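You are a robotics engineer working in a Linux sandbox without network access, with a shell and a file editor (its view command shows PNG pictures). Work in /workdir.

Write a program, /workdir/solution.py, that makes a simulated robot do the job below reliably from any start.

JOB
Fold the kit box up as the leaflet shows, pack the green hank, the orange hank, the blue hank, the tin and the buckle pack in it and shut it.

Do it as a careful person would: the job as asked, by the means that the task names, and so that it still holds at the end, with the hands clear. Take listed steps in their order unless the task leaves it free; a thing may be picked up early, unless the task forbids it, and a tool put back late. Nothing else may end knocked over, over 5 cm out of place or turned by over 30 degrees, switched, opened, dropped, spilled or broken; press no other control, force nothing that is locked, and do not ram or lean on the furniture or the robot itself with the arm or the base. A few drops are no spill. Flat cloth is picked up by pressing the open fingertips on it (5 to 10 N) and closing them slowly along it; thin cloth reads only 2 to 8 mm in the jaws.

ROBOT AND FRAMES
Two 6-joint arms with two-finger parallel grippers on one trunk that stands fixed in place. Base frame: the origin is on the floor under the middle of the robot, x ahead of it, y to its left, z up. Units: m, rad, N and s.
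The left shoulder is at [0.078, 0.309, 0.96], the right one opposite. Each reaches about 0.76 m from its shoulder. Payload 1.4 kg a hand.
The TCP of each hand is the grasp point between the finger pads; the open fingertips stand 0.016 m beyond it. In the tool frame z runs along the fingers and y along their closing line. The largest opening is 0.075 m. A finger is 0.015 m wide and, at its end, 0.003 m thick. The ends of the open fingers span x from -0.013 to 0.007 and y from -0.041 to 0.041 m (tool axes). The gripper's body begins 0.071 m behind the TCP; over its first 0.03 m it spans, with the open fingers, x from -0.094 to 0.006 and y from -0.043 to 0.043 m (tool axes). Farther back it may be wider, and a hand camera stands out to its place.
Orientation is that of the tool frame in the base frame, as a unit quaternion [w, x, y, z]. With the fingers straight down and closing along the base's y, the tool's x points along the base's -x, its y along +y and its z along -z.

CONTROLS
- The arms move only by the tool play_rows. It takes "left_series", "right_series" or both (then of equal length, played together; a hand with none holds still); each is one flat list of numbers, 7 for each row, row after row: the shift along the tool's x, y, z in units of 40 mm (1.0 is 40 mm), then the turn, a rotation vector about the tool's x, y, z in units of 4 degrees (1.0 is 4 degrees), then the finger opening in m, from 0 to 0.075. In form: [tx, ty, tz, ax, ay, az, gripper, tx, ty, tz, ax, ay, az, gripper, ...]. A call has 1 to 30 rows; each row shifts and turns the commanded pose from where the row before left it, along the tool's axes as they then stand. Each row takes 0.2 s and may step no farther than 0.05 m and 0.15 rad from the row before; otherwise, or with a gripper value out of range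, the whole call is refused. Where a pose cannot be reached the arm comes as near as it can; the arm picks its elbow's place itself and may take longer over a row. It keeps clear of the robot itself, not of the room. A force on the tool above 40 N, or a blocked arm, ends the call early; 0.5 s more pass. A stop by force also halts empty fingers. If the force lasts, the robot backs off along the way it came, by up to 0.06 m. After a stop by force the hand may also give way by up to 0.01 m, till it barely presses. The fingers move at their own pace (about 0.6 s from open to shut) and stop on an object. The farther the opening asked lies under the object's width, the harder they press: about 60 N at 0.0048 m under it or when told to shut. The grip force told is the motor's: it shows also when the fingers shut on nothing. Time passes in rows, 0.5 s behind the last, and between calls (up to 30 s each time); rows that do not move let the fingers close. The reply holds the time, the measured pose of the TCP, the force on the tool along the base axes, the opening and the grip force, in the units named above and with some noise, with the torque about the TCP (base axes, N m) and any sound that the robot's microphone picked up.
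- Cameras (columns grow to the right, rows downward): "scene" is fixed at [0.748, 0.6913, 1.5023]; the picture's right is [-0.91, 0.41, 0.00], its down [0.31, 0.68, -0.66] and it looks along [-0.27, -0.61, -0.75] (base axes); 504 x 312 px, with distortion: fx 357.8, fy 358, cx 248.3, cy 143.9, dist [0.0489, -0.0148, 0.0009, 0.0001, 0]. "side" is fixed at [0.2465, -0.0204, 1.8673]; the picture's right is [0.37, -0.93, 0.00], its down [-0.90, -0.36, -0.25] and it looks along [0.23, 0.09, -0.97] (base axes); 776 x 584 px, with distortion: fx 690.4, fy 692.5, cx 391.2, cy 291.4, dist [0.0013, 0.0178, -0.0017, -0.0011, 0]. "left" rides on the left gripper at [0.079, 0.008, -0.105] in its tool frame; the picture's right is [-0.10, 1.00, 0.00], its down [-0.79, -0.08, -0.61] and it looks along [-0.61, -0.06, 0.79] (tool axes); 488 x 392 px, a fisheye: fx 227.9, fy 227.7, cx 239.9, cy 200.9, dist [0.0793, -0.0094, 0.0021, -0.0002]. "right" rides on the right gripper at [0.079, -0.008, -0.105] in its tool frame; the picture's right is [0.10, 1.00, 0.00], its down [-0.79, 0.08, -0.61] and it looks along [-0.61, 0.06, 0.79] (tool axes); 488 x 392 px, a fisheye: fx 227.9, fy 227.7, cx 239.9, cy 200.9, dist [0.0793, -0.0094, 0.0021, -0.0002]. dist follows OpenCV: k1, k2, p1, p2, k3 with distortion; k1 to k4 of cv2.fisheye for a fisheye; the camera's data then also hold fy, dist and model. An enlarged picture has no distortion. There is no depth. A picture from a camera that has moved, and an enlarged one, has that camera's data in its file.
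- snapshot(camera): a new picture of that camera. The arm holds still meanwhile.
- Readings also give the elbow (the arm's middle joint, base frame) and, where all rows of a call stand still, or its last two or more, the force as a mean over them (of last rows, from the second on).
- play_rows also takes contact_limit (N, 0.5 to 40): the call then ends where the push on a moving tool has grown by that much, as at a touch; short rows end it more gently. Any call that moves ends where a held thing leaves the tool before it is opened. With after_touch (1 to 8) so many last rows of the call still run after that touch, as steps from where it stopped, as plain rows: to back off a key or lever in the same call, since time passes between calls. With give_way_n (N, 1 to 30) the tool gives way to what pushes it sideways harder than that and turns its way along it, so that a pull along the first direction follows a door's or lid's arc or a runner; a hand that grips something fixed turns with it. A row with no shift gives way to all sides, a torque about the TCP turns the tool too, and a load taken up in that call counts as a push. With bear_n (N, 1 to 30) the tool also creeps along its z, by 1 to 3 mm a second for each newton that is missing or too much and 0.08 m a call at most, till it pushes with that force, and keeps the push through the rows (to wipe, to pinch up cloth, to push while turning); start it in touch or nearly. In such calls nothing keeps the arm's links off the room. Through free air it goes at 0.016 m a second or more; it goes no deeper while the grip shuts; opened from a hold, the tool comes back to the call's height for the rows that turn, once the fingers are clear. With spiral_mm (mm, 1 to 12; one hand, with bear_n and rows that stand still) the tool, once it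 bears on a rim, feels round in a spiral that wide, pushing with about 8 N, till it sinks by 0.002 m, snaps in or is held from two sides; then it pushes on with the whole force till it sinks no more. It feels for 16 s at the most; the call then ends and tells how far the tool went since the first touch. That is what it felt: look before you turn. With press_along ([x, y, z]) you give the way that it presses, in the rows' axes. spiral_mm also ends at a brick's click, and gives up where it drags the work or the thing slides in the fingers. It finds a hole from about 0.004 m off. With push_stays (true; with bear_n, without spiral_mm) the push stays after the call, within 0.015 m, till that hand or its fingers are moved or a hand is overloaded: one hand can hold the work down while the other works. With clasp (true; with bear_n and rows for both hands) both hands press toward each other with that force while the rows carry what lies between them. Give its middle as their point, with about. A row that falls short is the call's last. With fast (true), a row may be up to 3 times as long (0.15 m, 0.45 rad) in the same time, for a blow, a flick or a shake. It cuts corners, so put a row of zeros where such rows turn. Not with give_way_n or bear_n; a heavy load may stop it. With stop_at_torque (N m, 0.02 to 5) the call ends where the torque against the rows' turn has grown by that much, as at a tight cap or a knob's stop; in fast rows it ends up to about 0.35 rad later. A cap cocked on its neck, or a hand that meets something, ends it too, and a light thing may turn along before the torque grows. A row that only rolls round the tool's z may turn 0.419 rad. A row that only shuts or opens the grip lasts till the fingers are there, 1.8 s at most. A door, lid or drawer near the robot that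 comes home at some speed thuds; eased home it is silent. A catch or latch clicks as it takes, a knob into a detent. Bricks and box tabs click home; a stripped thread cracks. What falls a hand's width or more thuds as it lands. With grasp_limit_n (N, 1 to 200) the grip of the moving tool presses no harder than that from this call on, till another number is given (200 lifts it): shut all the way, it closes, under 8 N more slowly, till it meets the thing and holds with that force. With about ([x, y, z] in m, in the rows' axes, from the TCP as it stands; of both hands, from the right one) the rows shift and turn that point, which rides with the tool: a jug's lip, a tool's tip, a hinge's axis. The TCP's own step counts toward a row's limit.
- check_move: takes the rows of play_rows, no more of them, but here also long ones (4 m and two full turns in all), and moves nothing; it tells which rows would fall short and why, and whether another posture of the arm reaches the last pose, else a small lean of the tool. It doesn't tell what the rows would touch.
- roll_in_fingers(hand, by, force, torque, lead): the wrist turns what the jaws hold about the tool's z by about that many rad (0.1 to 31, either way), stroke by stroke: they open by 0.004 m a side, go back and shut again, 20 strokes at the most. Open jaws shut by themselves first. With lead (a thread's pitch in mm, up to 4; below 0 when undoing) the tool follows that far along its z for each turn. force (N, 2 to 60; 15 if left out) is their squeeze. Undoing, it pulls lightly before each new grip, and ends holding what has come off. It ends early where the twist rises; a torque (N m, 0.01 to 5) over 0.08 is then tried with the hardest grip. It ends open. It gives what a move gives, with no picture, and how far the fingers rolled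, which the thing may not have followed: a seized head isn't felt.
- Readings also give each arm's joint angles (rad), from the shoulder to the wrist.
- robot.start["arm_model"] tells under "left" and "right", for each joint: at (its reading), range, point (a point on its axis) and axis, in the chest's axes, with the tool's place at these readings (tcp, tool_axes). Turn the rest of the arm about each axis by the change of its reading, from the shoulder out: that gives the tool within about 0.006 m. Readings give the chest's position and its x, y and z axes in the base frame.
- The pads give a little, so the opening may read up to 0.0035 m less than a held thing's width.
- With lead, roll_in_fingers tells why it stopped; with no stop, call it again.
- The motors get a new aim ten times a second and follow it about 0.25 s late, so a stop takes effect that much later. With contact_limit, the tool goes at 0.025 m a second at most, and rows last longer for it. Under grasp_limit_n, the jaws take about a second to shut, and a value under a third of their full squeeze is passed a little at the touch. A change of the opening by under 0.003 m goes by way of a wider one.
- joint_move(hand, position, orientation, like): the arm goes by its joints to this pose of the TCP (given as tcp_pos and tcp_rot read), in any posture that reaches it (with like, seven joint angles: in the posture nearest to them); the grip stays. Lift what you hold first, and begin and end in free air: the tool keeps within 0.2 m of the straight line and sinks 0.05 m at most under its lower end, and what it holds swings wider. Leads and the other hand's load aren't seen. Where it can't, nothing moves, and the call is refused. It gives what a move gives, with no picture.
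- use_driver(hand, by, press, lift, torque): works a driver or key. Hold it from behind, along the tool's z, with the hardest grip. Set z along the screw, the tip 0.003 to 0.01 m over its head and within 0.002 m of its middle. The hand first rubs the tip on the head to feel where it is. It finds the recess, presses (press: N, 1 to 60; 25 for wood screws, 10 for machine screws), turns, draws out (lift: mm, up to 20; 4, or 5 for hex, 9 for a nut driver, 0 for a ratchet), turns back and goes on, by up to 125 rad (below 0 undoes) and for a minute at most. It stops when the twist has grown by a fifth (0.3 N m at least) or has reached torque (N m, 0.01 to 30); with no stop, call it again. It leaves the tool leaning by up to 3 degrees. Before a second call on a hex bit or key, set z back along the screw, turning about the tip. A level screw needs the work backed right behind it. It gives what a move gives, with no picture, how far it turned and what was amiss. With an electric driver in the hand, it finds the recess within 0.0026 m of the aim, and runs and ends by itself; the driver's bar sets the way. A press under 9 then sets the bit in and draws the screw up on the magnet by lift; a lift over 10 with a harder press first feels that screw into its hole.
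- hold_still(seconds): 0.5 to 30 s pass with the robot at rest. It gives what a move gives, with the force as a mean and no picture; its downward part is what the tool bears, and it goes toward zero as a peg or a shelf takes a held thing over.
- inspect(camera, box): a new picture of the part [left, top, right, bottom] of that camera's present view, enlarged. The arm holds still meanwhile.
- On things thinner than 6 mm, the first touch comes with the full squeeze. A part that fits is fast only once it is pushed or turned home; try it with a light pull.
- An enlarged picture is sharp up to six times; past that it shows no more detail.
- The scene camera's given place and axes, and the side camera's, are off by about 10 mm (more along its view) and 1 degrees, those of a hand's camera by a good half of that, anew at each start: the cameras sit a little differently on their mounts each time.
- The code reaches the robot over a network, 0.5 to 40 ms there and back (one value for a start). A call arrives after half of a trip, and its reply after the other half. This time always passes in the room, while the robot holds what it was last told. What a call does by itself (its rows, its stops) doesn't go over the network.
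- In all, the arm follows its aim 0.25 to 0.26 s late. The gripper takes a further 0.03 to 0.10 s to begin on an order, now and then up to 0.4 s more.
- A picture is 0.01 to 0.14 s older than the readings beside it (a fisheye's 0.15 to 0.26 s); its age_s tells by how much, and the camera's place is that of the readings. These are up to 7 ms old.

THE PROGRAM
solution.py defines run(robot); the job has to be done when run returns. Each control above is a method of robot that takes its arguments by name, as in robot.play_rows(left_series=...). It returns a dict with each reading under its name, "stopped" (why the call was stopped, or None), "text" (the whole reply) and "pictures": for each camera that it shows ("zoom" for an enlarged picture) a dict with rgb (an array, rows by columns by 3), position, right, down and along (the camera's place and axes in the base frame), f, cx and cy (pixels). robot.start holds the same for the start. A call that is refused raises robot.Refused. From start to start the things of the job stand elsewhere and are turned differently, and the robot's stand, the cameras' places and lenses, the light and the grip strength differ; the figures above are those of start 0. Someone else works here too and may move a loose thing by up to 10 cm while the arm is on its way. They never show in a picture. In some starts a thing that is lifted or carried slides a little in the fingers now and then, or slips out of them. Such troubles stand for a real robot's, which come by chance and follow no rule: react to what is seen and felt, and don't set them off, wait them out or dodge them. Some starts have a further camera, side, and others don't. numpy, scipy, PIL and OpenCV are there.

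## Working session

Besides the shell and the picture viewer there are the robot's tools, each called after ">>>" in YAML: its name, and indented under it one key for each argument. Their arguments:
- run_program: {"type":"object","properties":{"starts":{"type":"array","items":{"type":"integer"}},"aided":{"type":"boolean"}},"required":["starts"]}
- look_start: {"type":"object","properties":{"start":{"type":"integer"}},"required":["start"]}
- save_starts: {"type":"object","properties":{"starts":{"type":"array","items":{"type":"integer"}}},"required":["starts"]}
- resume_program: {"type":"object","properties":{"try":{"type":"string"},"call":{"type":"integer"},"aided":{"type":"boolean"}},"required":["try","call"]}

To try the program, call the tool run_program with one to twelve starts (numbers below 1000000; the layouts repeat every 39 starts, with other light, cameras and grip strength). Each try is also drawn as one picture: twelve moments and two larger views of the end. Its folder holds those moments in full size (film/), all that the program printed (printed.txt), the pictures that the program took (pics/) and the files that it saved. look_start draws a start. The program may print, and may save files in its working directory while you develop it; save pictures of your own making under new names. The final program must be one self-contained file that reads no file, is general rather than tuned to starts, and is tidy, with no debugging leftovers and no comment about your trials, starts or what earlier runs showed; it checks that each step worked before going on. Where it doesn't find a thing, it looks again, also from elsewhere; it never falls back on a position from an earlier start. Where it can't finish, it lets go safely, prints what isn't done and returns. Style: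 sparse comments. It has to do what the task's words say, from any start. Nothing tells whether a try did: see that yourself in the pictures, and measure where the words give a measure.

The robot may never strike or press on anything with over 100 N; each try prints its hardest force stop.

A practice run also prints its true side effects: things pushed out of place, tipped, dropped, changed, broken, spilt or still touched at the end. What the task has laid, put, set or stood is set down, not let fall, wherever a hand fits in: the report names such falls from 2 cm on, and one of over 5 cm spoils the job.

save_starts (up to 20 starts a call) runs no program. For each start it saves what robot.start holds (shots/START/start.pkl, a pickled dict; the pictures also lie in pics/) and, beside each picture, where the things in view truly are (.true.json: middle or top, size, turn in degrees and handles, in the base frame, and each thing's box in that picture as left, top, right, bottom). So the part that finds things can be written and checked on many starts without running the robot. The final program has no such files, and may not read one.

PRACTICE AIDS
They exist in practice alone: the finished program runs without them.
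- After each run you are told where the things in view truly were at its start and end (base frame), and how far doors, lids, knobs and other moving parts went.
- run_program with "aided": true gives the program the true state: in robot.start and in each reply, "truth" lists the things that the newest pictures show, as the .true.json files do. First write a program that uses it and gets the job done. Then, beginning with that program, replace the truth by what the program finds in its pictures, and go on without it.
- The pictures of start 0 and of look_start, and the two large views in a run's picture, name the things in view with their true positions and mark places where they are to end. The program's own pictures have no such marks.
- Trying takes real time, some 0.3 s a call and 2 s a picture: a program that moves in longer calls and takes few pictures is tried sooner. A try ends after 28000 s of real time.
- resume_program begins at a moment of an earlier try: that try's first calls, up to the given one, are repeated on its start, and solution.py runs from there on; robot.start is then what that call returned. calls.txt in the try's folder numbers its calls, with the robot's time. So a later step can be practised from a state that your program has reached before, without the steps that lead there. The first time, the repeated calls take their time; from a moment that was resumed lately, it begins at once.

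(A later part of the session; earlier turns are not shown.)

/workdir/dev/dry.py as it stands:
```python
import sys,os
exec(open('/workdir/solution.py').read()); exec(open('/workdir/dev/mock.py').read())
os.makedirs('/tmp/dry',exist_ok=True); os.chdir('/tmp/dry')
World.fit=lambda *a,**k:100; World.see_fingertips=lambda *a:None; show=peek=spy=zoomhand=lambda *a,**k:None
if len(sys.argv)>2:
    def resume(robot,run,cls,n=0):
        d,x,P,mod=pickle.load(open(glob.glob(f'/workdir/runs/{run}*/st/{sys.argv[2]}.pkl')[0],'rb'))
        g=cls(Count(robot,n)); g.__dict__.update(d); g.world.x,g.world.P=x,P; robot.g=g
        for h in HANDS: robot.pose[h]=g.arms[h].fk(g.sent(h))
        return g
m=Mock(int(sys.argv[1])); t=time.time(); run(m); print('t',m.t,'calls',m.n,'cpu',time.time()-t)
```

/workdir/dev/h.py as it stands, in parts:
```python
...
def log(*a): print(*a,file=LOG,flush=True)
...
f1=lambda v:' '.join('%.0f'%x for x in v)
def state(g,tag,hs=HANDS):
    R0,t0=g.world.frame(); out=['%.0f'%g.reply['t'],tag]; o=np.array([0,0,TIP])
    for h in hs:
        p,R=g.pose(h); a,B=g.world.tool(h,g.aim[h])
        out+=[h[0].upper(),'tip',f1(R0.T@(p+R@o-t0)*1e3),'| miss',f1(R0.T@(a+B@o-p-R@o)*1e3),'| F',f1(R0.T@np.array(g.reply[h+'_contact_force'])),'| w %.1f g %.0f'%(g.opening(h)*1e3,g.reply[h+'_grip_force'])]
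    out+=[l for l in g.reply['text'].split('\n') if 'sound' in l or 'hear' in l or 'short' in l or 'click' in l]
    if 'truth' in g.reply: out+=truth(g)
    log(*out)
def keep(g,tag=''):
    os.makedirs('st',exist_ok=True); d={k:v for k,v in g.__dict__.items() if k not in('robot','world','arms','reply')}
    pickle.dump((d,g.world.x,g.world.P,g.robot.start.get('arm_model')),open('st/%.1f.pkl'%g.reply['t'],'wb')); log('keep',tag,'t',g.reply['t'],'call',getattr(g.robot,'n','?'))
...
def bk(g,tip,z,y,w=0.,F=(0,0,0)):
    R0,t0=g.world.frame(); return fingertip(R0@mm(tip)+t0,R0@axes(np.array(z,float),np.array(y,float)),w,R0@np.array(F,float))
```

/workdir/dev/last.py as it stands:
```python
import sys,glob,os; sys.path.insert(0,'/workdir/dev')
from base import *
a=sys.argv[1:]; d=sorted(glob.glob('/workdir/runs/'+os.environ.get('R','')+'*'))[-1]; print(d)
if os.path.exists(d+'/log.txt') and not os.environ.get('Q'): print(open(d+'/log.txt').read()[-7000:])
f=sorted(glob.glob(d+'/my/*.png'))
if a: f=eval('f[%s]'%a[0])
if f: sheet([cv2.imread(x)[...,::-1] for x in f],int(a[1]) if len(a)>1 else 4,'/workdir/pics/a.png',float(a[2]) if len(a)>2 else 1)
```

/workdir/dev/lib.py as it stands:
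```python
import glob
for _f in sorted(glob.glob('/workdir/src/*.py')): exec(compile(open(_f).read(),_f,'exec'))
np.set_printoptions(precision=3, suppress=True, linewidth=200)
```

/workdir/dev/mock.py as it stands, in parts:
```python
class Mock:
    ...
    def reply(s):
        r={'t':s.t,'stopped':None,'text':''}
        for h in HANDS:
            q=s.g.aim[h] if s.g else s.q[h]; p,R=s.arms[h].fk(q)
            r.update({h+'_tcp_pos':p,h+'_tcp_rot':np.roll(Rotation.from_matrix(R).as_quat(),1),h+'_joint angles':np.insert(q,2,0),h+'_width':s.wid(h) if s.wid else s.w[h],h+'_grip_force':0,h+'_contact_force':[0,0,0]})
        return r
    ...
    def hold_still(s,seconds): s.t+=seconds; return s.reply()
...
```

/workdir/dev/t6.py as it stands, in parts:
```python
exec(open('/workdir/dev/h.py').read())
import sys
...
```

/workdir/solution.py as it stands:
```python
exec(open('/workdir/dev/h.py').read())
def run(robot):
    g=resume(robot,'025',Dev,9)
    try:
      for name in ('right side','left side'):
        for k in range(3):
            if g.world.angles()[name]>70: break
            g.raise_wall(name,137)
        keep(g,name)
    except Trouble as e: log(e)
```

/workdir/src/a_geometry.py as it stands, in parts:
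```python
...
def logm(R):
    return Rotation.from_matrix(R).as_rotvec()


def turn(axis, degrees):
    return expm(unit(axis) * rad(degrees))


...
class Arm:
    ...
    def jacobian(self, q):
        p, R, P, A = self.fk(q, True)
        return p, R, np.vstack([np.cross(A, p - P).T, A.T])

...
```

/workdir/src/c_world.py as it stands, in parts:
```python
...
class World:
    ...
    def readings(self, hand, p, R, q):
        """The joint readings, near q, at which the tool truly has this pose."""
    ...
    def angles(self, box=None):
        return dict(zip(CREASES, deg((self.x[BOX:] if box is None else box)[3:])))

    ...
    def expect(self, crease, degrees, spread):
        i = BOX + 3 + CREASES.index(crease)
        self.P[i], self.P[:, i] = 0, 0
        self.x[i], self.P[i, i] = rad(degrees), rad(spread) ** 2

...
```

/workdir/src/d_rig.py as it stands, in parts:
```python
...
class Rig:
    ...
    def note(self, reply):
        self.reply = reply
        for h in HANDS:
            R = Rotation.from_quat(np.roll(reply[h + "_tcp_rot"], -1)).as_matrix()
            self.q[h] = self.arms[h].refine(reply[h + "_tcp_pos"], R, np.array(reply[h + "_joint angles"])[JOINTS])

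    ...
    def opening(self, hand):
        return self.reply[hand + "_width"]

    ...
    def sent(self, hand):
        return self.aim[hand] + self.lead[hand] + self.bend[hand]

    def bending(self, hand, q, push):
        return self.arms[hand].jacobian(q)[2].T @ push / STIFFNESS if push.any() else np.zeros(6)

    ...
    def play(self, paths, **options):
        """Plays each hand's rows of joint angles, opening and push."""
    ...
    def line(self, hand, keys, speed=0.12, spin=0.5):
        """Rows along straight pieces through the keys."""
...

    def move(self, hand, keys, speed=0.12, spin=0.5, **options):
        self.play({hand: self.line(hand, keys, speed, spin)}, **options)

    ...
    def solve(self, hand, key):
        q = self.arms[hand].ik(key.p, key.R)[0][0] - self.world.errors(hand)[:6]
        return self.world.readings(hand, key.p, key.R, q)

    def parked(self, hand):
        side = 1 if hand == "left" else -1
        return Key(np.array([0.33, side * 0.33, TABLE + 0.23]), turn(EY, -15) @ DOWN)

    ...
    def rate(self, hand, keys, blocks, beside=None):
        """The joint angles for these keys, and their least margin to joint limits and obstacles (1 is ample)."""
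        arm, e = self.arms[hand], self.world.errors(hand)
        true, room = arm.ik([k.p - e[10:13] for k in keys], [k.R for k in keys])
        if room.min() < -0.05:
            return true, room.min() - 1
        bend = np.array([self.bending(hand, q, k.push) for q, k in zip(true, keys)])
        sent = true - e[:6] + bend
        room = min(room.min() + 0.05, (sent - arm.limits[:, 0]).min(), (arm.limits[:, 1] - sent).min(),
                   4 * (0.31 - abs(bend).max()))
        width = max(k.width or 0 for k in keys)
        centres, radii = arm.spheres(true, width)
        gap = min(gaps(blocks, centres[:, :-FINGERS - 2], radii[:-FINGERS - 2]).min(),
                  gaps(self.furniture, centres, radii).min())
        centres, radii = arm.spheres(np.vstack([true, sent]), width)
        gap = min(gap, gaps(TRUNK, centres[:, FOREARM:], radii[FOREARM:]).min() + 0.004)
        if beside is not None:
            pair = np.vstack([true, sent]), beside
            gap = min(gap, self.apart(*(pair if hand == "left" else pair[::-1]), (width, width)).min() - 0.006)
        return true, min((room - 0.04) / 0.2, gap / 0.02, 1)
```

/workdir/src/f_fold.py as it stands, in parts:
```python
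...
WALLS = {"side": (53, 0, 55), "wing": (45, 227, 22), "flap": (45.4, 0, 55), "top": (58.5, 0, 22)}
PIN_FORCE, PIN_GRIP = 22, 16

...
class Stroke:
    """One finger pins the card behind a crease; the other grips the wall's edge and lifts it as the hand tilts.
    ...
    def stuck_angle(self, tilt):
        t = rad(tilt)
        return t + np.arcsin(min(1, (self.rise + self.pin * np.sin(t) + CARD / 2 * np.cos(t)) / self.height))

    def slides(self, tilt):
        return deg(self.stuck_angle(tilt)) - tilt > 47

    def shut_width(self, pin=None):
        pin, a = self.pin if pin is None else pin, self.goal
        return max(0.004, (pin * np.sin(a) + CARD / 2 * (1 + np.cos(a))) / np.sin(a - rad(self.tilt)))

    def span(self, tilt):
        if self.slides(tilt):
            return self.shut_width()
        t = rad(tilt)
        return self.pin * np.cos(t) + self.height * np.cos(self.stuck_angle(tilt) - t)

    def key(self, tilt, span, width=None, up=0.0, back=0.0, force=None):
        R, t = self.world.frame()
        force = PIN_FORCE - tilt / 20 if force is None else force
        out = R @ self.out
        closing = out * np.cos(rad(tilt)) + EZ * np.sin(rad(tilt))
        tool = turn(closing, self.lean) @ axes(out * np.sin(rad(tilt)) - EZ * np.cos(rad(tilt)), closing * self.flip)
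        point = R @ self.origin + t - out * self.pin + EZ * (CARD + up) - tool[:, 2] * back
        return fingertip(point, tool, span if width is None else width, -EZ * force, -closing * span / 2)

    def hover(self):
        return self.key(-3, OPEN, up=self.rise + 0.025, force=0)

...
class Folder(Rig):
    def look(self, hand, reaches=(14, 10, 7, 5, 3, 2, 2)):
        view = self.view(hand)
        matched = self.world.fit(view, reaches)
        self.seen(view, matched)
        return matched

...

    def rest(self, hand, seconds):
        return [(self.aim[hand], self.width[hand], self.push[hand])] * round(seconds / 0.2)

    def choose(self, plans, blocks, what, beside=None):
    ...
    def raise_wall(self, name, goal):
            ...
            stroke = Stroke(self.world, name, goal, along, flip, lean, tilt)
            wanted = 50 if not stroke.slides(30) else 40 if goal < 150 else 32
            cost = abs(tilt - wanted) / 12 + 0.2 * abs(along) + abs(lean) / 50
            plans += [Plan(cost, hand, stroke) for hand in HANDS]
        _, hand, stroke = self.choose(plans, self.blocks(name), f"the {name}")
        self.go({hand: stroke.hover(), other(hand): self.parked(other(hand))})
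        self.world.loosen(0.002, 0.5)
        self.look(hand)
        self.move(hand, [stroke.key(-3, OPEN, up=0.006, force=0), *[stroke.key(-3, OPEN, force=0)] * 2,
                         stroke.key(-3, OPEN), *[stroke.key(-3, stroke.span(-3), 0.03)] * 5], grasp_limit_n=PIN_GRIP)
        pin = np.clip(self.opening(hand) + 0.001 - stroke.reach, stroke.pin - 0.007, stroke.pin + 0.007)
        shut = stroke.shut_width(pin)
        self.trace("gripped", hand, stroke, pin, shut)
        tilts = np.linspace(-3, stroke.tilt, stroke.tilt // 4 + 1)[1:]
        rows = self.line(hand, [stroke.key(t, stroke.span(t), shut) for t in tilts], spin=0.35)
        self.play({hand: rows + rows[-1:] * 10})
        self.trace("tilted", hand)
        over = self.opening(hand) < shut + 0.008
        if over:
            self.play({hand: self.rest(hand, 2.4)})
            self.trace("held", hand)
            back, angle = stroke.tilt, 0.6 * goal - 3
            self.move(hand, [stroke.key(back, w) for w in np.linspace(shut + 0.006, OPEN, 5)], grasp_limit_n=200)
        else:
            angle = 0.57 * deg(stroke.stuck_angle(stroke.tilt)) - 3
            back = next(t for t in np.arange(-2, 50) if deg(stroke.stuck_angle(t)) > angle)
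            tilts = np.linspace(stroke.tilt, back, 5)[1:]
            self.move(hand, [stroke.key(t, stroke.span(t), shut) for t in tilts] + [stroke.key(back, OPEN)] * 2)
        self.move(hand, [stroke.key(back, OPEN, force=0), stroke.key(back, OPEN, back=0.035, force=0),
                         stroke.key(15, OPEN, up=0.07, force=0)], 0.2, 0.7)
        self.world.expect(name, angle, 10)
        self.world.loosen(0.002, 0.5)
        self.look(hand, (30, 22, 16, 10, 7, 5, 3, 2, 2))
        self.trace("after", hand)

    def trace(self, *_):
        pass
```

>>> resume_program:
  try: "025_start10"
  call: 9
  aided: true

```text
start 10: the program ran to its end; ended at 17 s after 4 calls; force stops 0; side effects: kit is still touched; picture: runs/028_start10/film.png
truly, at the start (base frame, m): kit box middle [0.41, -0.068, 0.741], turned 4.0 degrees; green hank middle [0.61, -0.254, 0.75], turned 169.0 degrees; kit box inside top [0.41, -0.066, 0.743], turned 4.0 degrees; orange hank middle [0.394, -0.451, 0.75], turned 175.0 degrees; blue hank middle [0.473, 0.386, 0.75], turned 14.0 degrees; tin middle [0.353, -0.39, 0.749], turned 160.0 degrees; buckle pack middle [0.289, 0.377, 0.749], turned -29.0 degrees; cord end fuser plug middle [0.28, 0.553, 0.83], turned 180.0 degrees; kit box left front ear middle [0.29, -0.185, 0.741], turned to -0.0 degrees (shut 90.0, open 0.0); kit box inner wall middle [0.422, -0.235, 0.741], turned to -0.0 degrees (shut 90.0, open 0.0); kit box wall top middle [0.42, -0.206, 0.741], turned to -0.0 degrees (shut 90.0, open 0.0); top right parts cabinet drawer middle [0.495, 0.665, 0.904], slid to 0.0 (shut 0.0, open 0.125); kit box front wall middle [0.418, -0.176, 0.741], turned to -0.0 degrees (shut 90.0, open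 0.0); middle right parts cabinet drawer middle [0.495, 0.665, 0.84], slid to 0.0 (shut 0.0, open 0.125); kit box left side middle [0.282, -0.078, 0.741], turned to 0.0 degrees (shut 90.0, open 0.0); cord end fuser cord middle [0.279, 0.641, 0.76]
truly, at the end (base frame, m): kit box middle [0.411, -0.068, 0.742], turned 5.0 degrees; green hank middle [0.61, -0.254, 0.75], turned 169.0 degrees; kit box inside top [0.411, -0.066, 0.743], turned 5.0 degrees; orange hank middle [0.394, -0.451, 0.75], turned 175.0 degrees; blue hank middle [0.473, 0.386, 0.75], turned 14.0 degrees; tin middle [0.353, -0.39, 0.749], turned 160.0 degrees; buckle pack middle [0.289, 0.377, 0.749], turned -29.0 degrees; kit box right front ear middle [0.548, -0.165, 0.746], turned to 0.0 degrees (shut 90.0, open 0.0); kit box right side middle [0.539, -0.058, 0.746], turned to 9.2 degrees (shut 90.0, open 0.0); kit box front wall middle [0.42, -0.176, 0.742], turned to 0.0 degrees (shut 90.0, open 0.0); kit box wall top middle [0.423, -0.206, 0.742], turned to -0.0 degrees (shut 90.0, open 0.0); kit box inner wall middle [0.425, -0.235, 0.742], turned to -0.0 degrees (shut 90.0, open 0.0); kit box right back ear middle [0.53, 0.05, 0.746], turned to 0.0 degrees (shut 90.0, open 0.0); kit box back wall middle [0.403, 0.04, 0.742], turned to -0.0 degrees (shut 90.0, open 0.0); kit box left front ear middle [0.293, -0.186, 0.742], turned to 0.0 degrees (shut 90.0, open 0.0); kit box left side middle [0.284, -0.079, 0.742], turned to -0.0 degrees (shut 90.0, open 0.0)
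truly, parts that move: kit box left front ear turns from 90 (shut) to 0 (open) degrees: -0 at the start, -0 to -0 on the way, 0 at the end; kit box inner wall turns from 90 (shut) to 0 (open) degrees: -0 at the start, -0 to -0 on the way, -0 at the end; kit box wall top turns from 90 (shut) to 0 (open) degrees: -0 at the start, -0 to -0 on the way, -0 at the end; top right parts cabinet drawer slides from 0 (shut) to 125 (open) mm: 0 at the start, 0 to 0 on the way, 0 at the end; kit box front wall turns from 90 (shut) to 0 (open) degrees: -0 at the start, -0 to -0 on the way, 0 at the end; middle right parts cabinet drawer slides from 0 (shut) to 125 (open) mm: 0 at the start, 0 to 0 on the way, 0 at the end; kit box left side turns from 90 (shut) to 0 (open) degrees: 0 at the start, 0 to 0 on the way, -0 at the end; kit box lid turns from 90 (shut) to 0 (open) degrees: 0 at the start, 0 to 0 on the way, 0 at the end
```

```bash
cd /workdir && python3 dev/last.py ':' 4 .7
```

```text
/workdir/runs/028_start10
from /workdir/runs/025_start10/st/6.5.pkl 6.7
  look 1 right 156 {} [ 0.398 -0.061  0.089]
  stroke right side flip -1 lean 20 tilt 34 origin 102 -55 0 pin 14.0 meas 13.2 shut 9.7
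12 gripped R tip 122 -55 -1 | miss -1 0 2 | F 4 1 21 | w 65.2 g 12 {} [(0.411, -0.068, 5.0, 0)]
stopped in row 18 (right hand): the arm was blocked (hand on something outside); the commanded pose is now the measured one
```

```bash
cd /workdir && python3 - <<'E'
s=open('src/f_fold.py').read()
s=s.replace('''        rows = self.line(hand, [stroke.key(t, stroke.span(t), shut) for t in tilts], spin=0.35)
        self.play({hand: rows + rows[-1:] * 10})
''','''        self.move(hand, [stroke.key(t, stroke.span(t), shut) for t in tilts], spin=0.35)
        self.trace("tilt", hand)
        self.wait(1.5)
''').replace("self.play({hand: self.rest(hand, 2.4)})","self.wait(2.5)")
s=s.replace('''    def rest(self, hand, seconds):
        return [(self.aim[hand], self.width[hand], self.push[hand])] * round(seconds / 0.2)
''','''    def wait(self, seconds):
        self.note(self.robot.hold_still(seconds=seconds))
''')
open('src/f_fold.py','w').write(s)
s=open('dev/h.py').read()
s=s.replace("    out+=[l for l in","    if os.path.exists('/workdir/JE'): out+=['je',deg(g.sent(hs[0])-g.q[hs[0]]).round(1)]\n    out+=[l for l in")
open('dev/h.py','w').write(s)
E
touch JE; python3 dev/dry.py 10 6.5 | tail -1
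```

```text
t 30.8 calls 10 cpu 0.33693981170654297
```

>>> resume_program:
  try: "025_start10"
  call: 9
  aided: true

```text
start 10: the program ran to its end; ended at 15 s after 4 calls; force stops 0; side effects: none; picture: runs/029_start10/film.png
truly, at the start (base frame, m): kit box middle [0.41, -0.068, 0.741], turned 4.0 degrees; green hank middle [0.61, -0.254, 0.75], turned 169.0 degrees; kit box inside top [0.41, -0.066, 0.743], turned 4.0 degrees; orange hank middle [0.394, -0.451, 0.75], turned 175.0 degrees; blue hank middle [0.473, 0.386, 0.75], turned 14.0 degrees; tin middle [0.353, -0.39, 0.749], turned 160.0 degrees; buckle pack middle [0.289, 0.377, 0.749], turned -29.0 degrees; cord end fuser plug middle [0.28, 0.553, 0.83], turned 180.0 degrees; kit box left front ear middle [0.29, -0.185, 0.741], turned to -0.0 degrees (shut 90.0, open 0.0); kit box inner wall middle [0.422, -0.235, 0.741], turned to -0.0 degrees (shut 90.0, open 0.0); kit box wall top middle [0.42, -0.206, 0.741], turned to -0.0 degrees (shut 90.0, open 0.0); top right parts cabinet drawer middle [0.495, 0.665, 0.904], slid to 0.0 (shut 0.0, open 0.125); kit box front wall middle [0.418, -0.176, 0.741], turned to -0.0 degrees (shut 90.0, open 0.0); middle right parts cabinet drawer middle [0.495, 0.665, 0.84], slid to 0.0 (shut 0.0, open 0.125); kit box left side middle [0.282, -0.078, 0.741], turned to 0.0 degrees (shut 90.0, open 0.0); cord end fuser cord middle [0.279, 0.641, 0.76]
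truly, at the end (base frame, m): kit box middle [0.412, -0.068, 0.742], turned 5.0 degrees; green hank middle [0.61, -0.254, 0.75], turned 169.0 degrees; kit box inside top [0.412, -0.066, 0.743], turned 5.0 degrees; orange hank middle [0.394, -0.451, 0.75], turned 175.0 degrees; blue hank middle [0.473, 0.386, 0.75], turned 14.0 degrees; tin middle [0.353, -0.39, 0.749], turned 160.0 degrees; buckle pack middle [0.289, 0.377, 0.749], turned -29.0 degrees; kit box right front ear middle [0.548, -0.165, 0.745], turned to 0.0 degrees (shut 90.0, open 0.0); kit box right side middle [0.539, -0.058, 0.745], turned to 8.0 degrees (shut 90.0, open 0.0); kit box front wall middle [0.421, -0.176, 0.742], turned to 0.0 degrees (shut 90.0, open 0.0); kit box wall top middle [0.423, -0.206, 0.742], turned to -0.0 degrees (shut 90.0, open 0.0); kit box inner wall middle [0.425, -0.235, 0.742], turned to -0.0 degrees (shut 90.0, open 0.0); kit box right back ear middle [0.53, 0.05, 0.745], turned to 0.0 degrees (shut 90.0, open 0.0); kit box back wall middle [0.403, 0.04, 0.742], turned to -0.0 degrees (shut 90.0, open 0.0); kit box left front ear middle [0.293, -0.186, 0.742], turned to 0.0 degrees (shut 90.0, open 0.0); kit box left side middle [0.284, -0.079, 0.742], turned to 0.0 degrees (shut 90.0, open 0.0)
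truly, parts that move: kit box left front ear turns from 90 (shut) to 0 (open) degrees: -0 at the start, -0 to -0 on the way, 0 at the end; kit box inner wall turns from 90 (shut) to 0 (open) degrees: -0 at the start, -0 to -0 on the way, -0 at the end; kit box wall top turns from 90 (shut) to 0 (open) degrees: -0 at the start, -0 to -0 on the way, -0 at the end; top right parts cabinet drawer slides from 0 (shut) to 125 (open) mm: 0 at the start, 0 to 0 on the way, 0 at the end; kit box front wall turns from 90 (shut) to 0 (open) degrees: -0 at the start, -0 to -0 on the way, 0 at the end; middle right parts cabinet drawer slides from 0 (shut) to 125 (open) mm: 0 at the start, 0 to 0 on the way, 0 at the end; kit box left side turns from 90 (shut) to 0 (open) degrees: 0 at the start, 0 to 0 on the way, 0 at the end; kit box lid turns from 90 (shut) to 0 (open) degrees: 0 at the start, 0 to 0 on the way, 0 at the end
```

```bash
cd /workdir && python3 dev/last.py ':' 4 .7
```

```text
/workdir/runs/029_start10
from /workdir/runs/025_start10/st/6.5.pkl 6.7
  look 1 right 155 {} [ 0.398 -0.06   0.089]
  stroke right side flip -1 lean 20 tilt 34 origin 102 -55 0 pin 14.0 meas 13.5 shut 9.9
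12 gripped R tip 122 -55 -1 | miss -1 -0 2 | F 4 1 21 | w 65.5 g 12 je [-0.1  7.   2.4 -1.6  2.5 -0.8] {} [(0.411, -0.068, 4.0, 0)]
stopped in row 8 (right hand): the arm was blocked (hand on something outside); the commanded pose is now the measured one
```

```bash
cd /workdir && cat > solution.py <<'E'
exec(open('/workdir/dev/h.py').read())
def run(robot):
    g=resume(robot,'025',Dev,9); hand='right'
    stroke=Stroke(g.world,'right side',137,-1,-1,20,50)
    g.go({hand: stroke.hover(), 'left': g.parked('left')}); g.look(hand)
    def st(t):
        a=g.arms[hand].fk(g.sent(hand)); b=g.arms[hand].fk(g.q[hand]); state(g,'%s gap %.0f %.1f'%(t,norm(a[0]-b[0])*1e3,deg(norm(logm(a[1].T@b[1])))),[hand])
    g.move(hand, [stroke.key(-3, OPEN, up=0.006, force=0), *[stroke.key(-3, OPEN, force=0)] * 2,
                         stroke.key(-3, OPEN), *[stroke.key(-3, stroke.span(-3), 0.03)] * 5], grasp_limit_n=PIN_GRIP); st('grip')
    try:
        for t in range(2,52,5):
            g.move(hand,[stroke.key(t,stroke.span(t),.01)],spin=.35); st(t)
    except Trouble as e: log(e); log(g.reply['text'][:600])
E
python3 dev/dry.py 10 6.5 | tail -1
```

```text
t 14.200000000000003 calls 12 cpu 0.1303706169128418
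```

>>> resume_program:
  try: "025_start10"
  call: 9
  aided: true

```text
start 10: the program ran to its end; ended at 19 s after 8 calls; force stops 0; side effects: none; picture: runs/030_start10/film.png
truly, at the start (base frame, m): kit box middle [0.41, -0.068, 0.741], turned 4.0 degrees; green hank middle [0.61, -0.254, 0.75], turned 169.0 degrees; kit box inside top [0.41, -0.066, 0.743], turned 4.0 degrees; orange hank middle [0.394, -0.451, 0.75], turned 175.0 degrees; blue hank middle [0.473, 0.386, 0.75], turned 14.0 degrees; tin middle [0.353, -0.39, 0.749], turned 160.0 degrees; buckle pack middle [0.289, 0.377, 0.749], turned -29.0 degrees; cord end fuser plug middle [0.28, 0.553, 0.83], turned 180.0 degrees; kit box left front ear middle [0.29, -0.185, 0.741], turned to -0.0 degrees (shut 90.0, open 0.0); kit box inner wall middle [0.422, -0.235, 0.741], turned to -0.0 degrees (shut 90.0, open 0.0); kit box wall top middle [0.42, -0.206, 0.741], turned to -0.0 degrees (shut 90.0, open 0.0); top right parts cabinet drawer middle [0.495, 0.665, 0.904], slid to 0.0 (shut 0.0, open 0.125); kit box front wall middle [0.418, -0.176, 0.741], turned to -0.0 degrees (shut 90.0, open 0.0); middle right parts cabinet drawer middle [0.495, 0.665, 0.84], slid to 0.0 (shut 0.0, open 0.125); kit box left side middle [0.282, -0.078, 0.741], turned to 0.0 degrees (shut 90.0, open 0.0); cord end fuser cord middle [0.279, 0.641, 0.76]
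truly, at the end (base frame, m): kit box middle [0.41, -0.068, 0.741], turned 4.0 degrees; green hank middle [0.61, -0.254, 0.75], turned 169.0 degrees; kit box inside top [0.41, -0.066, 0.743], turned 4.0 degrees; orange hank middle [0.394, -0.451, 0.75], turned 175.0 degrees; blue hank middle [0.473, 0.386, 0.75], turned 14.0 degrees; tin middle [0.353, -0.39, 0.749], turned 160.0 degrees; buckle pack middle [0.289, 0.377, 0.749], turned -29.0 degrees; kit box right front ear middle [0.546, -0.165, 0.744], turned to 0.0 degrees (shut 90.0, open 0.0); kit box right side middle [0.538, -0.058, 0.744], turned to 5.9 degrees (shut 90.0, open 0.0); kit box front wall middle [0.419, -0.176, 0.742], turned to 0.0 degrees (shut 90.0, open 0.0); kit box wall top middle [0.421, -0.206, 0.742], turned to -0.0 degrees (shut 90.0, open 0.0); kit box inner wall middle [0.424, -0.235, 0.742], turned to -0.0 degrees (shut 90.0, open 0.0); kit box right back ear middle [0.53, 0.049, 0.744], turned to 0.0 degrees (shut 90.0, open 0.0); kit box back wall middle [0.402, 0.04, 0.741], turned to 0.0 degrees (shut 90.0, open 0.0); kit box lid flap middle [0.386, 0.241, 0.741], turned to -0.0 degrees (shut 90.0, open 0.0); kit box left front ear middle [0.291, -0.185, 0.741], turned to 0.0 degrees (shut 90.0, open 0.0)
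truly, parts that move: kit box left front ear turns from 90 (shut) to 0 (open) degrees: -0 at the start, -0 to -0 on the way, 0 at the end; kit box inner wall turns from 90 (shut) to 0 (open) degrees: -0 at the start, -0 to -0 on the way, -0 at the end; kit box wall top turns from 90 (shut) to 0 (open) degrees: -0 at the start, -0 to -0 on the way, -0 at the end; top right parts cabinet drawer slides from 0 (shut) to 125 (open) mm: 0 at the start, 0 to 0 on the way, 0 at the end; kit box front wall turns from 90 (shut) to 0 (open) degrees: -0 at the start, -0 to -0 on the way, 0 at the end; middle right parts cabinet drawer slides from 0 (shut) to 125 (open) mm: 0 at the start, 0 to 0 on the way, 0 at the end; kit box left side turns from 90 (shut) to 0 (open) degrees: 0 at the start, 0 to 0 on the way, 0 at the end; kit box lid turns from 90 (shut) to 0 (open) degrees: 0 at the start, 0 to 0 on the way, 0 at the end
```

```bash
cd /workdir && python3 dev/last.py | cut -c1-170
```

```text
/workdir/runs/030_start10
from /workdir/runs/025_start10/st/6.5.pkl 6.7
  look 1 right 154 {} [ 0.398 -0.061  0.093]
12 grip gap 78 7.7 R tip 122 -54 -1 | miss -1 -1 2 | F -6 -1 19 | w 64.8 g 12 je [-0.1  6.8  3.  -2.3  2.6 -0.7] {} [(0.41, -0.068, 4.0, 0)]
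14 2 gap 85 11.1 R tip 122 -53 3 | miss -1 -2 2 | F 1 1 18 | w 61.5 g 10 je [0.2 6.4 3.7 0.2 3.6 0.2] {'right side': 6} [(0.41, -0.068, 4.0, 0)]
15 7 gap 93 13.5 R tip 122 -54 5 | miss -1 -1 3 | F 6 1 19 | w 57.4 g 11 je [0.3 6.2 4.  3.  2.7 0.5] {'right side': 12} [(0.41, -0.068, 4.0, 0)]
16 12 gap 105 16.7 R tip 124 -54 7 | miss -4 -1 3 | F -0 1 17 | w 50.7 g 12 je [0.2 5.9 4.3 6.3 1.8 0.7] {'right side': 17} [(0.41, -0.068, 4.0, 0)]
17 17 gap 115 19.0 R tip 121 -53 8 | miss -2 -2 5 | F 5 -0 16 | w 49.1 g 15 je [0.2 5.4 4.7 8.7 1.8 1. ] {'right side': 20} [(0.41, -0.068, 4.0, 0)]
stopped in row 2 (right hand): the arm was blocked (hand on something outside); the commanded pose is now the measured one
t: 18.7
left_tcp_pos: [0.3492, 0.3243, 0.9732]
left_tcp_rot: [0.174, -0.007, 0.985, 0.003]
left_contact_force: [-1.1, -0.2, -0.2]
left_torque: [-0.01, 0.02, 0.01]
left_width: 0.0745
left_grip_force: 0.1
left_joint angles: [-0.086, -0.086, 0.0, 1.932, 0.948, 1.55, -0.068]
left_elbow: [0.0572, 0.2986, 1.2211]
right_tcp_pos: [0.536, -0.1076, 0.7745]
right_tcp_rot: [-0.277, 0.745, -0.607, 0.03]
right_contact_force: [2.2, 1.2, 1.3]
right_torque: [0.01, -0.01, -0.01]
right_width: 0.0429
right_grip_force: 0.0
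right_joint angles: [0.401, 0.764, 0.0, 1.728, 0.117, 1.374, -1.319]
right_elbow: [0.2457, -
```

```bash
cd /workdir && cat > dev/t7.py <<'E'
exec(open('/workdir/dev/h.py').read()); exec(open('/workdir/dev/mock.py').read())
m=Mock(10); g=Folder(m); d,g.world.x,g.world.P,_=pickle.load(open('runs/025_start10/st/6.5.pkl','rb')); h='right'
def rep(tag,k):
    q=g.solve(h,k); b=g.bending(h,q,k.push); (p,R),(a,B)=g.arms[h].fk(q),g.arms[h].fk(q+b); J=g.arms[h].jacobian(q)[2]
    print(tag,'base',f1((a-p)*1e3),'tool',f1(R.T@(a-p)*1e3),'|%.0f|'%(norm(a-p)*1e3),'rot',f1(deg(logm(R.T@B))),'je',deg(b).round(1),'q',(q+b).round(2))
for t,lean,Ns in ((45,0,(22,26)),(45,20,(26,30)),(0,0,(22,26))):
    z=turn([np.cos(rad(t)),0,np.sin(rad(t))],-lean)@[np.sin(rad(t)),0,-np.cos(rad(t))]; y=[-np.cos(rad(t)),0,-np.sin(rad(t))]
    for N,w in zip(Ns,('pass','FAIL')): rep(w,bk(g,[80,-30,3],z,y,0.,(0,0,-N)))
s=Stroke(g.world,'right side',137,-1,-1,20,50)
rep('pass',s.key(-2,OPEN,force=25)); rep('pass',s.key(17,s.span(17))); rep('FAIL',s.key(22,s.span(22)))
g.world.x[BOX:BOX+3]=[.477,-.028,rad(5)]; s=Stroke(g.world,'left side',137,-.5,-1,0,50); rep('pass',s.key(20,s.span(20),force=27))
E
python3 dev/t7.py; grep -h -o "blocked[^;]*" runs/0[01]*/log.txt runs/0[01]*/printed.txt runs/02[01]*/log.txt | sort | uniq -c; cat runs/030_start10/calls.txt | tail -4
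```

```text
pass base -104 -52 -100 tool 39 148 -10 |154| rot -28 2 -6 je [  0.    7.    4.1  16.4 -10.9   4. ] q [ 0.71  0.91  2.13 -0.13  1.83 -1.07]
FAIL base -126 -64 -113 tool 48 173 -19 |181| rot -33 3 -6 je [  0.    8.3   4.8  19.4 -12.9   4.8] q [ 0.71  0.93  2.14 -0.08  1.79 -1.06]
pass base -87 -27 -115 tool 8 145 18 |147| rot -26 -6 -7 je [  0.    8.1   4.1   7.4 -20.8   4.7] q [ 0.8   1.1   1.76  0.18  2.   -0.84]
FAIL base -104 -32 -128 tool 13 167 16 |169| rot -30 -6 -7 je [  0.    9.3   4.7   8.6 -24.    5.5] q [ 0.8   1.13  1.77  0.2   1.94 -0.83]
pass base -47 -10 -72 tool 2 50 71 |87| rot -11 -1 0 je [ 0.   7.3  3.6 -1.6 -5.6  0.2] q [ 0.56  1.22  1.11  0.95  1.5  -1.14]
FAIL base -56 -12 -84 tool 3 60 83 |102| rot -13 -1 1 je [ 0.   8.6  4.2 -1.9 -6.7  0.2] q [ 0.56  1.24  1.12  0.95  1.48 -1.14]
pass base -35 -25 -85 tool 47 38 74 |95| rot -7 5 1 je [ 0.   8.2  3.9 -3.7  3.7 -1.7] q [ 0.35  1.3   0.98  0.93  1.32 -1.36]
pass base -81 -37 -78 tool 39 106 34 |118| rot -17 6 4 je [0.  7.  4.1 7.6 0.9 0.5] q [ 0.39  0.93  1.68  0.45  1.37 -1.3 ]
FAIL base -92 -40 -81 tool 37 121 24 |129| rot -20 6 5 je [ 0.   6.9  4.2 10.   0.3  1. ] q [ 0.4   0.87  1.81  0.34  1.38 -1.3 ]
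pass base -20 -35 -66 tool -31 -2 71 |77| rot 3 -9 2 je [ 0.   7.5  3.5 -5.1  7.2  2.1] q [0.49 1.02 1.52 1.01 1.59 1.95]
      1 blocked (forearm on the other arm)
14 14.7 s play_rows
15 16.3 s play_rows
16 17.2 s play_rows
17 18.7 s play_rows
```

```bash
cd /workdir && rm JE; python3 - <<'E'
s=open('src/f_fold.py').read()
a=s.index("        self.move(hand, [stroke.key(-3, OPEN, up=0.006"); b=s.index("        self.world.expect(name, angle, 10)")
s=s[:a]+'''        landed = stroke.key(-3, OPEN, force=0)
        self.move(hand, [stroke.key(-3, OPEN, up=0.006, force=0), landed, landed, stroke.key(-3, OPEN, force=22),
                         *[stroke.key(-3, stroke.span(-3), 0.03, force=22)] * 4], grasp_limit_n=12)
        pin = np.clip(self.opening(hand) + 0.001 - stroke.reach, stroke.pin - 0.007, stroke.pin + 0.007)
        shut = stroke.shut_width(pin)
        self.trace("gripped", hand, stroke, pin, shut)
        keys = [stroke.key(t, stroke.span(t), shut) for t in np.linspace(-3, stroke.tilt, 9)]
        if stroke.slides(stroke.tilt):
            back, angle = stroke.tilt, 0.58 * goal - 3
            keys += keys[-1:] * 16
        else:
            angle = 0.56 * deg(stroke.stuck_angle(stroke.tilt)) - 3
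            back = next(t for t in np.arange(-3, 50) if deg(stroke.stuck_angle(t)) > angle)
            keys += keys[-1:] * 11 + [stroke.key(t, stroke.span(t), shut) for t in np.linspace(stroke.tilt, back, 6)[1:]]
        keys += [stroke.key(back, OPEN, force=force) for force in (20, 20, 14, 7, 0)]
        self.play({hand: self.steps(hand, keys)}, grasp_limit_n=PIN_GRIP, fast=True)
        self.trace("done", hand)
        self.move(hand, [stroke.key(back, OPEN, back=0.035, force=0), stroke.key(15, OPEN, up=0.07, force=0)], 0.2, 0.7)
'''+s[b:]
s=s.replace("PIN_FORCE, PIN_GRIP = 22, 16","PIN_FORCE, PIN_GRIP = 27, 15").replace("        force = PIN_FORCE - tilt / 20 if force is None else force\n","").replace("force=None):","force=PIN_FORCE):")
open('src/f_fold.py','w').write(s)
s=open('src/d_rig.py').read()
s=s.replace('''room = min(room.min() + 0.05, (sent - arm.limits[:, 0]).min(), (arm.limits[:, 1] - sent).min(),
                   4 * (0.31 - abs(bend).max()))''','''room = min(room.min() + 0.05, (sent - arm.limits[:, 0]).min(), (arm.limits[:, 1] - sent).min())''')
s=s.replace('''    def move(self, hand''','''    def steps(self, hand, keys):
        """One row for each key."""
        q, rows = self.aim[hand], []
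        for key in keys:
            q = self.world.readings(hand, key.p, key.R, q)
            rows.append((q, key.width, key.push))
        return rows

    def move(self, hand''')
open('src/d_rig.py','w').write(s)
E
cat > solution.py <<'E'
exec(open('/workdir/dev/h.py').read())
def run(robot):
    g=resume(robot,'025',Dev,9)
    try:
      for name in ('right side','left side'):
        for k in range(3):
            if g.world.angles()[name]>70: break
            g.raise_wall(name,137)
        keep(g,name)
    except Trouble as e: log(e)
E
python3 dev/dry.py 10 6.5 | tail -1
```

```text
t 60.6 calls 20 cpu 0.7538125514984131
```

>>> resume_program:
  try: "025_start10"
  call: 9
  aided: true

```text
start 10: the program ran to its end; ended at 81 s after 36 calls; force stops 0; side effects: none; picture: runs/031_start10/film.png
truly, at the start (base frame, m): kit box middle [0.41, -0.068, 0.741], turned 4.0 degrees; green hank middle [0.61, -0.254, 0.75], turned 169.0 degrees; kit box inside top [0.41, -0.066, 0.743], turned 4.0 degrees; orange hank middle [0.394, -0.451, 0.75], turned 175.0 degrees; blue hank middle [0.473, 0.386, 0.75], turned 14.0 degrees; tin middle [0.353, -0.39, 0.749], turned 160.0 degrees; buckle pack middle [0.289, 0.377, 0.749], turned -29.0 degrees; cord end fuser plug middle [0.28, 0.553, 0.83], turned 180.0 degrees; kit box left front ear middle [0.29, -0.185, 0.741], turned to -0.0 degrees (shut 90.0, open 0.0); kit box inner wall middle [0.422, -0.235, 0.741], turned to -0.0 degrees (shut 90.0, open 0.0); kit box wall top middle [0.42, -0.206, 0.741], turned to -0.0 degrees (shut 90.0, open 0.0); top right parts cabinet drawer middle [0.495, 0.665, 0.904], slid to 0.0 (shut 0.0, open 0.125); kit box front wall middle [0.418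, -0.176, 0.741], turned to -0.0 degrees (shut 90.0, open 0.0); middle right parts cabinet drawer middle [0.495, 0.665, 0.84], slid to 0.0 (shut 0.0, open 0.125); kit box left side middle [0.282, -0.078, 0.741], turned to 0.0 degrees (shut 90.0, open 0.0); cord end fuser cord middle [0.279, 0.641, 0.76]
truly, at the end (base frame, m): kit box middle [0.408, -0.067, 0.741], turned 5.0 degrees; green hank middle [0.61, -0.254, 0.75], turned 169.0 degrees; kit box inside top [0.408, -0.065, 0.743], turned 5.0 degrees; orange hank middle [0.394, -0.451, 0.75], turned 175.0 degrees; blue hank middle [0.473, 0.386, 0.75], turned 14.0 degrees; tin middle [0.353, -0.39, 0.749], turned 160.0 degrees; buckle pack middle [0.289, 0.377, 0.749], turned -29.0 degrees; kit box left side middle [0.295, -0.076, 0.765], turned to 63.0 degrees (shut 90.0, open 0.0); kit box left back ear middle [0.286, 0.031, 0.765], turned to 0.5 degrees (shut 90.0, open 0.0); kit box left front ear middle [0.304, -0.183, 0.765], turned to 0.0 degrees (shut 90.0, open 0.0); kit box back wall middle [0.399, 0.041, 0.742], turned to 0.0 degrees (shut 90.0, open 0.0); kit box front wall middle [0.417, -0.174, 0.742], turned to 0.5 degrees (shut 90.0, open 0.0); kit box wall top middle [0.419, -0.204, 0.742], turned to -0.1 degrees (shut 90.0, open 0.0); kit box inner wall middle [0.422, -0.234, 0.742], turned to -0.1 degrees (shut 90.0, open 0.0); kit box left lid wing middle [0.273, 0.137, 0.742], turned to 0.1 degrees (shut 90.0, open 0.0); kit box right side middle [0.521, -0.057, 0.765], turned to 62.6 degrees (shut 90.0, open 0.0)
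truly, parts that move: kit box left front ear turns from 90 (shut) to 0 (open) degrees: -0 at the start, -0 to -0 on the way, 0 at the end; kit box inner wall turns from 90 (shut) to 0 (open) degrees: -0 at the start, -0.1 to -0 on the way, -0.1 at the end; kit box wall top turns from 90 (shut) to 0 (open) degrees: -0 at the start, -0.1 to -0 on the way, -0.1 at the end; top right parts cabinet drawer slides from 0 (shut) to 125 (open) mm: 0 at the start, 0 to 0 on the way, 0 at the end; kit box front wall turns from 90 (shut) to 0 (open) degrees: -0 at the start, -0 to 0.6 on the way, 0.5 at the end; middle right parts cabinet drawer slides from 0 (shut) to 125 (open) mm: 0 at the start, 0 to 0 on the way, 0 at the end; kit box left side turns from 90 (shut) to 0 (open) degrees: 0 at the start, 0 to 63 on the way, 63 at the end; kit box lid turns from 90 (shut) to 0 (open) degrees: 0 at the start, 0 to 0 on the way, 0 at the end
```

```bash
cd /workdir && python3 dev/last.py ':' 4 .7
```

```text
/workdir/runs/031_start10
from /workdir/runs/025_start10/st/6.5.pkl 6.7
  look 1 right 155 {} [ 0.398 -0.06   0.089]
  stroke right side flip -1 lean 20 tilt 50 origin 102 -55 0 pin 14.0 meas 13.3 shut 9.5
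12 gripped R tip 122 -54 -1 | miss -1 -1 2 | F -2 -0 21 | w 65.3 g 12 {} [(0.41, -0.068, 4.0, 0)]
19 done R tip 124 -54 22 | miss -2 -1 -3 | F -2 -0 3 | w 74.9 g 0 {'right side': 11} [(0.411, -0.068, 5.0, 0)]
  look 2 right 116 {'right side': 18} [ 0.395 -0.062  0.085]
20 after R tip 129 -52 81 | miss -0 0 3 | F -8 -2 -0 | w 74.9 g 0 {'right side': 11} [(0.411, -0.068, 5.0, 0)]
  look 3 right 133 {'right side': 12} [ 0.399 -0.058  0.093]
  stroke right side flip -1 lean 20 tilt 50 origin 102 0 0 pin 16.2 meas 15.3 shut 10.8
25 gripped R tip 121 -2 -1 | miss -2 2 3 | F -3 -2 20 | w 65.1 g 10 {'right side': 11} [(0.412, -0.068, 5.0, 0)]
31 done R tip 131 -2 20 | miss -10 2 -5 | F -5 -1 -0 | w 75.2 g 0 {'right side': 27} [(0.405, -0.068, 4.0, 0)]
  look 4 right 104 {'right side': 28} [ 0.401 -0.058  0.085]
32 after R tip 119 1 80 | miss -2 -1 1 | F -8 -3 -0 | w 75.3 g 0 {'right side': 27} [(0.405, -0.068, 4.0, 0)]
  look 5 right 144 {'right side': 28} [ 0.392 -0.06   0.074]
  stroke right side flip -1 lean 20 tilt 42 origin 102 -55 0 pin 19.7 meas 16.7 shut 11.8
37 gripped R tip 116 -57 -1 | miss -1 2 2 | F 0 -1 20 | w 63.0 g 8 {'right side': 28} [(0.406, -0.068, 4.0, 0)]
43 done R tip 125 -57 15 | miss -7 2 -4 | F -5 -3 3 | w 74.9 g 0 {'right side': 63} [(0.406, -0.068, 4.0, 0)]
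  look 6 right 102 {'right side': 61} [ 0.395 -0.057  0.075]
44 after R tip 114 -60 83 | miss 0 2 -0 | F -3 -3 -2 | w 75.0 g 0 {'right side': 63} [(0.406, -0.068, 4.0, 0)]
keep right side t 44.2 call 27
  look 7 right 98 {'right side': 61} [ 0.395 -0.059  0.085]
  stroke left side flip 1 lean 0 tilt 34 origin -102 0 0 pin 14.0 meas 11.3 shut 8.3
49 gripped R tip -126 1 -1 | miss 5 -1 2 | F -1 1 23 | w 63.3 g 14 {'right side': 63} [(0.405, -0.068, 4.0, 0)]
56 done R tip -133 0 16 | miss 10 -0 -3 | F 3 2 -1 | w 74.9 g 0 {'left side': 16, 'right side': 63} [(0.404, -0.068, 4.0, 0)]
  look 8 right 89 {'left side': 16, 'right side': 61} [ 0.388 -0.061  0.075]
57 after R tip -117 1 81 | miss -1 -1 1 | F 4 4 -0 | w 75.0 g 0 {'left side': 16, 'right side': 63} [(0.404, -0.068, 4.0, 0)]
  look 9 right 101 {'left side': 16, 'right side': 62} [ 0.392 -0.061  0.088]
  stroke left side flip 1 lean 0 tilt 42 origin -102 -55 0 pin 15.5 meas 12.5 shut 9.0
62 gripped R tip -124 -56 -1 | miss 5 1 2 | F -2 2 23 | w 63.0 g 10 {'left side': 16, 'right side': 63} [(0.403, -0.068, 4.0, 0)]
68 done R tip -133 -56 16 | miss 11 1 -2 | F 4 1 -0 | w 74.8 g 0 {'left side': 31} [(0.408, -0.067, 5.0, 0)]
  look 10 right 99 {'left side': 30, 'right side': 62} [ 0.393 -0.062  0.09 ]
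69 after R tip -124 -54 84 | miss 1 0 -1 | F 5 3 -0 | w 74.9 g 0 {'left side': 31} [(0.408, -0.067, 5.0, 0)]
  look 11 right 93 {'left side': 31, 'right side': 62} [ 0.397 -0.06   0.097]
  stroke left side flip 1 lean 0 tilt 34 origin -102 0 0 pin 20.3 meas 13.3 shut 9.7
74 gripped R tip -118 -1 -2 | miss 4 1 3 | F 1 0 21 | w 58.8 g 8 {'left side': 34, 'right side': 63} [(0.407, -0.067, 5.0, 0)]
80 done R tip -127 -3 9 | miss 8 3 -0 | F -1 -0 0 | w 74.8 g 0 {'left side': 63, 'right side': 63} [(0.408, -0.067, 5.0, 0)]
  look 12 right 91 {'left side': 64, 'right side': 62} [ 0.391 -0.063  0.093]
81 after R tip -114 4 80 | miss 3 -1 2 | F -5 -3 -1 | w 74.8 g 0 {'left side': 63, 'right side': 63} [(0.408, -0.067, 5.0, 0)]
keep left side t 81.1 call 45
```

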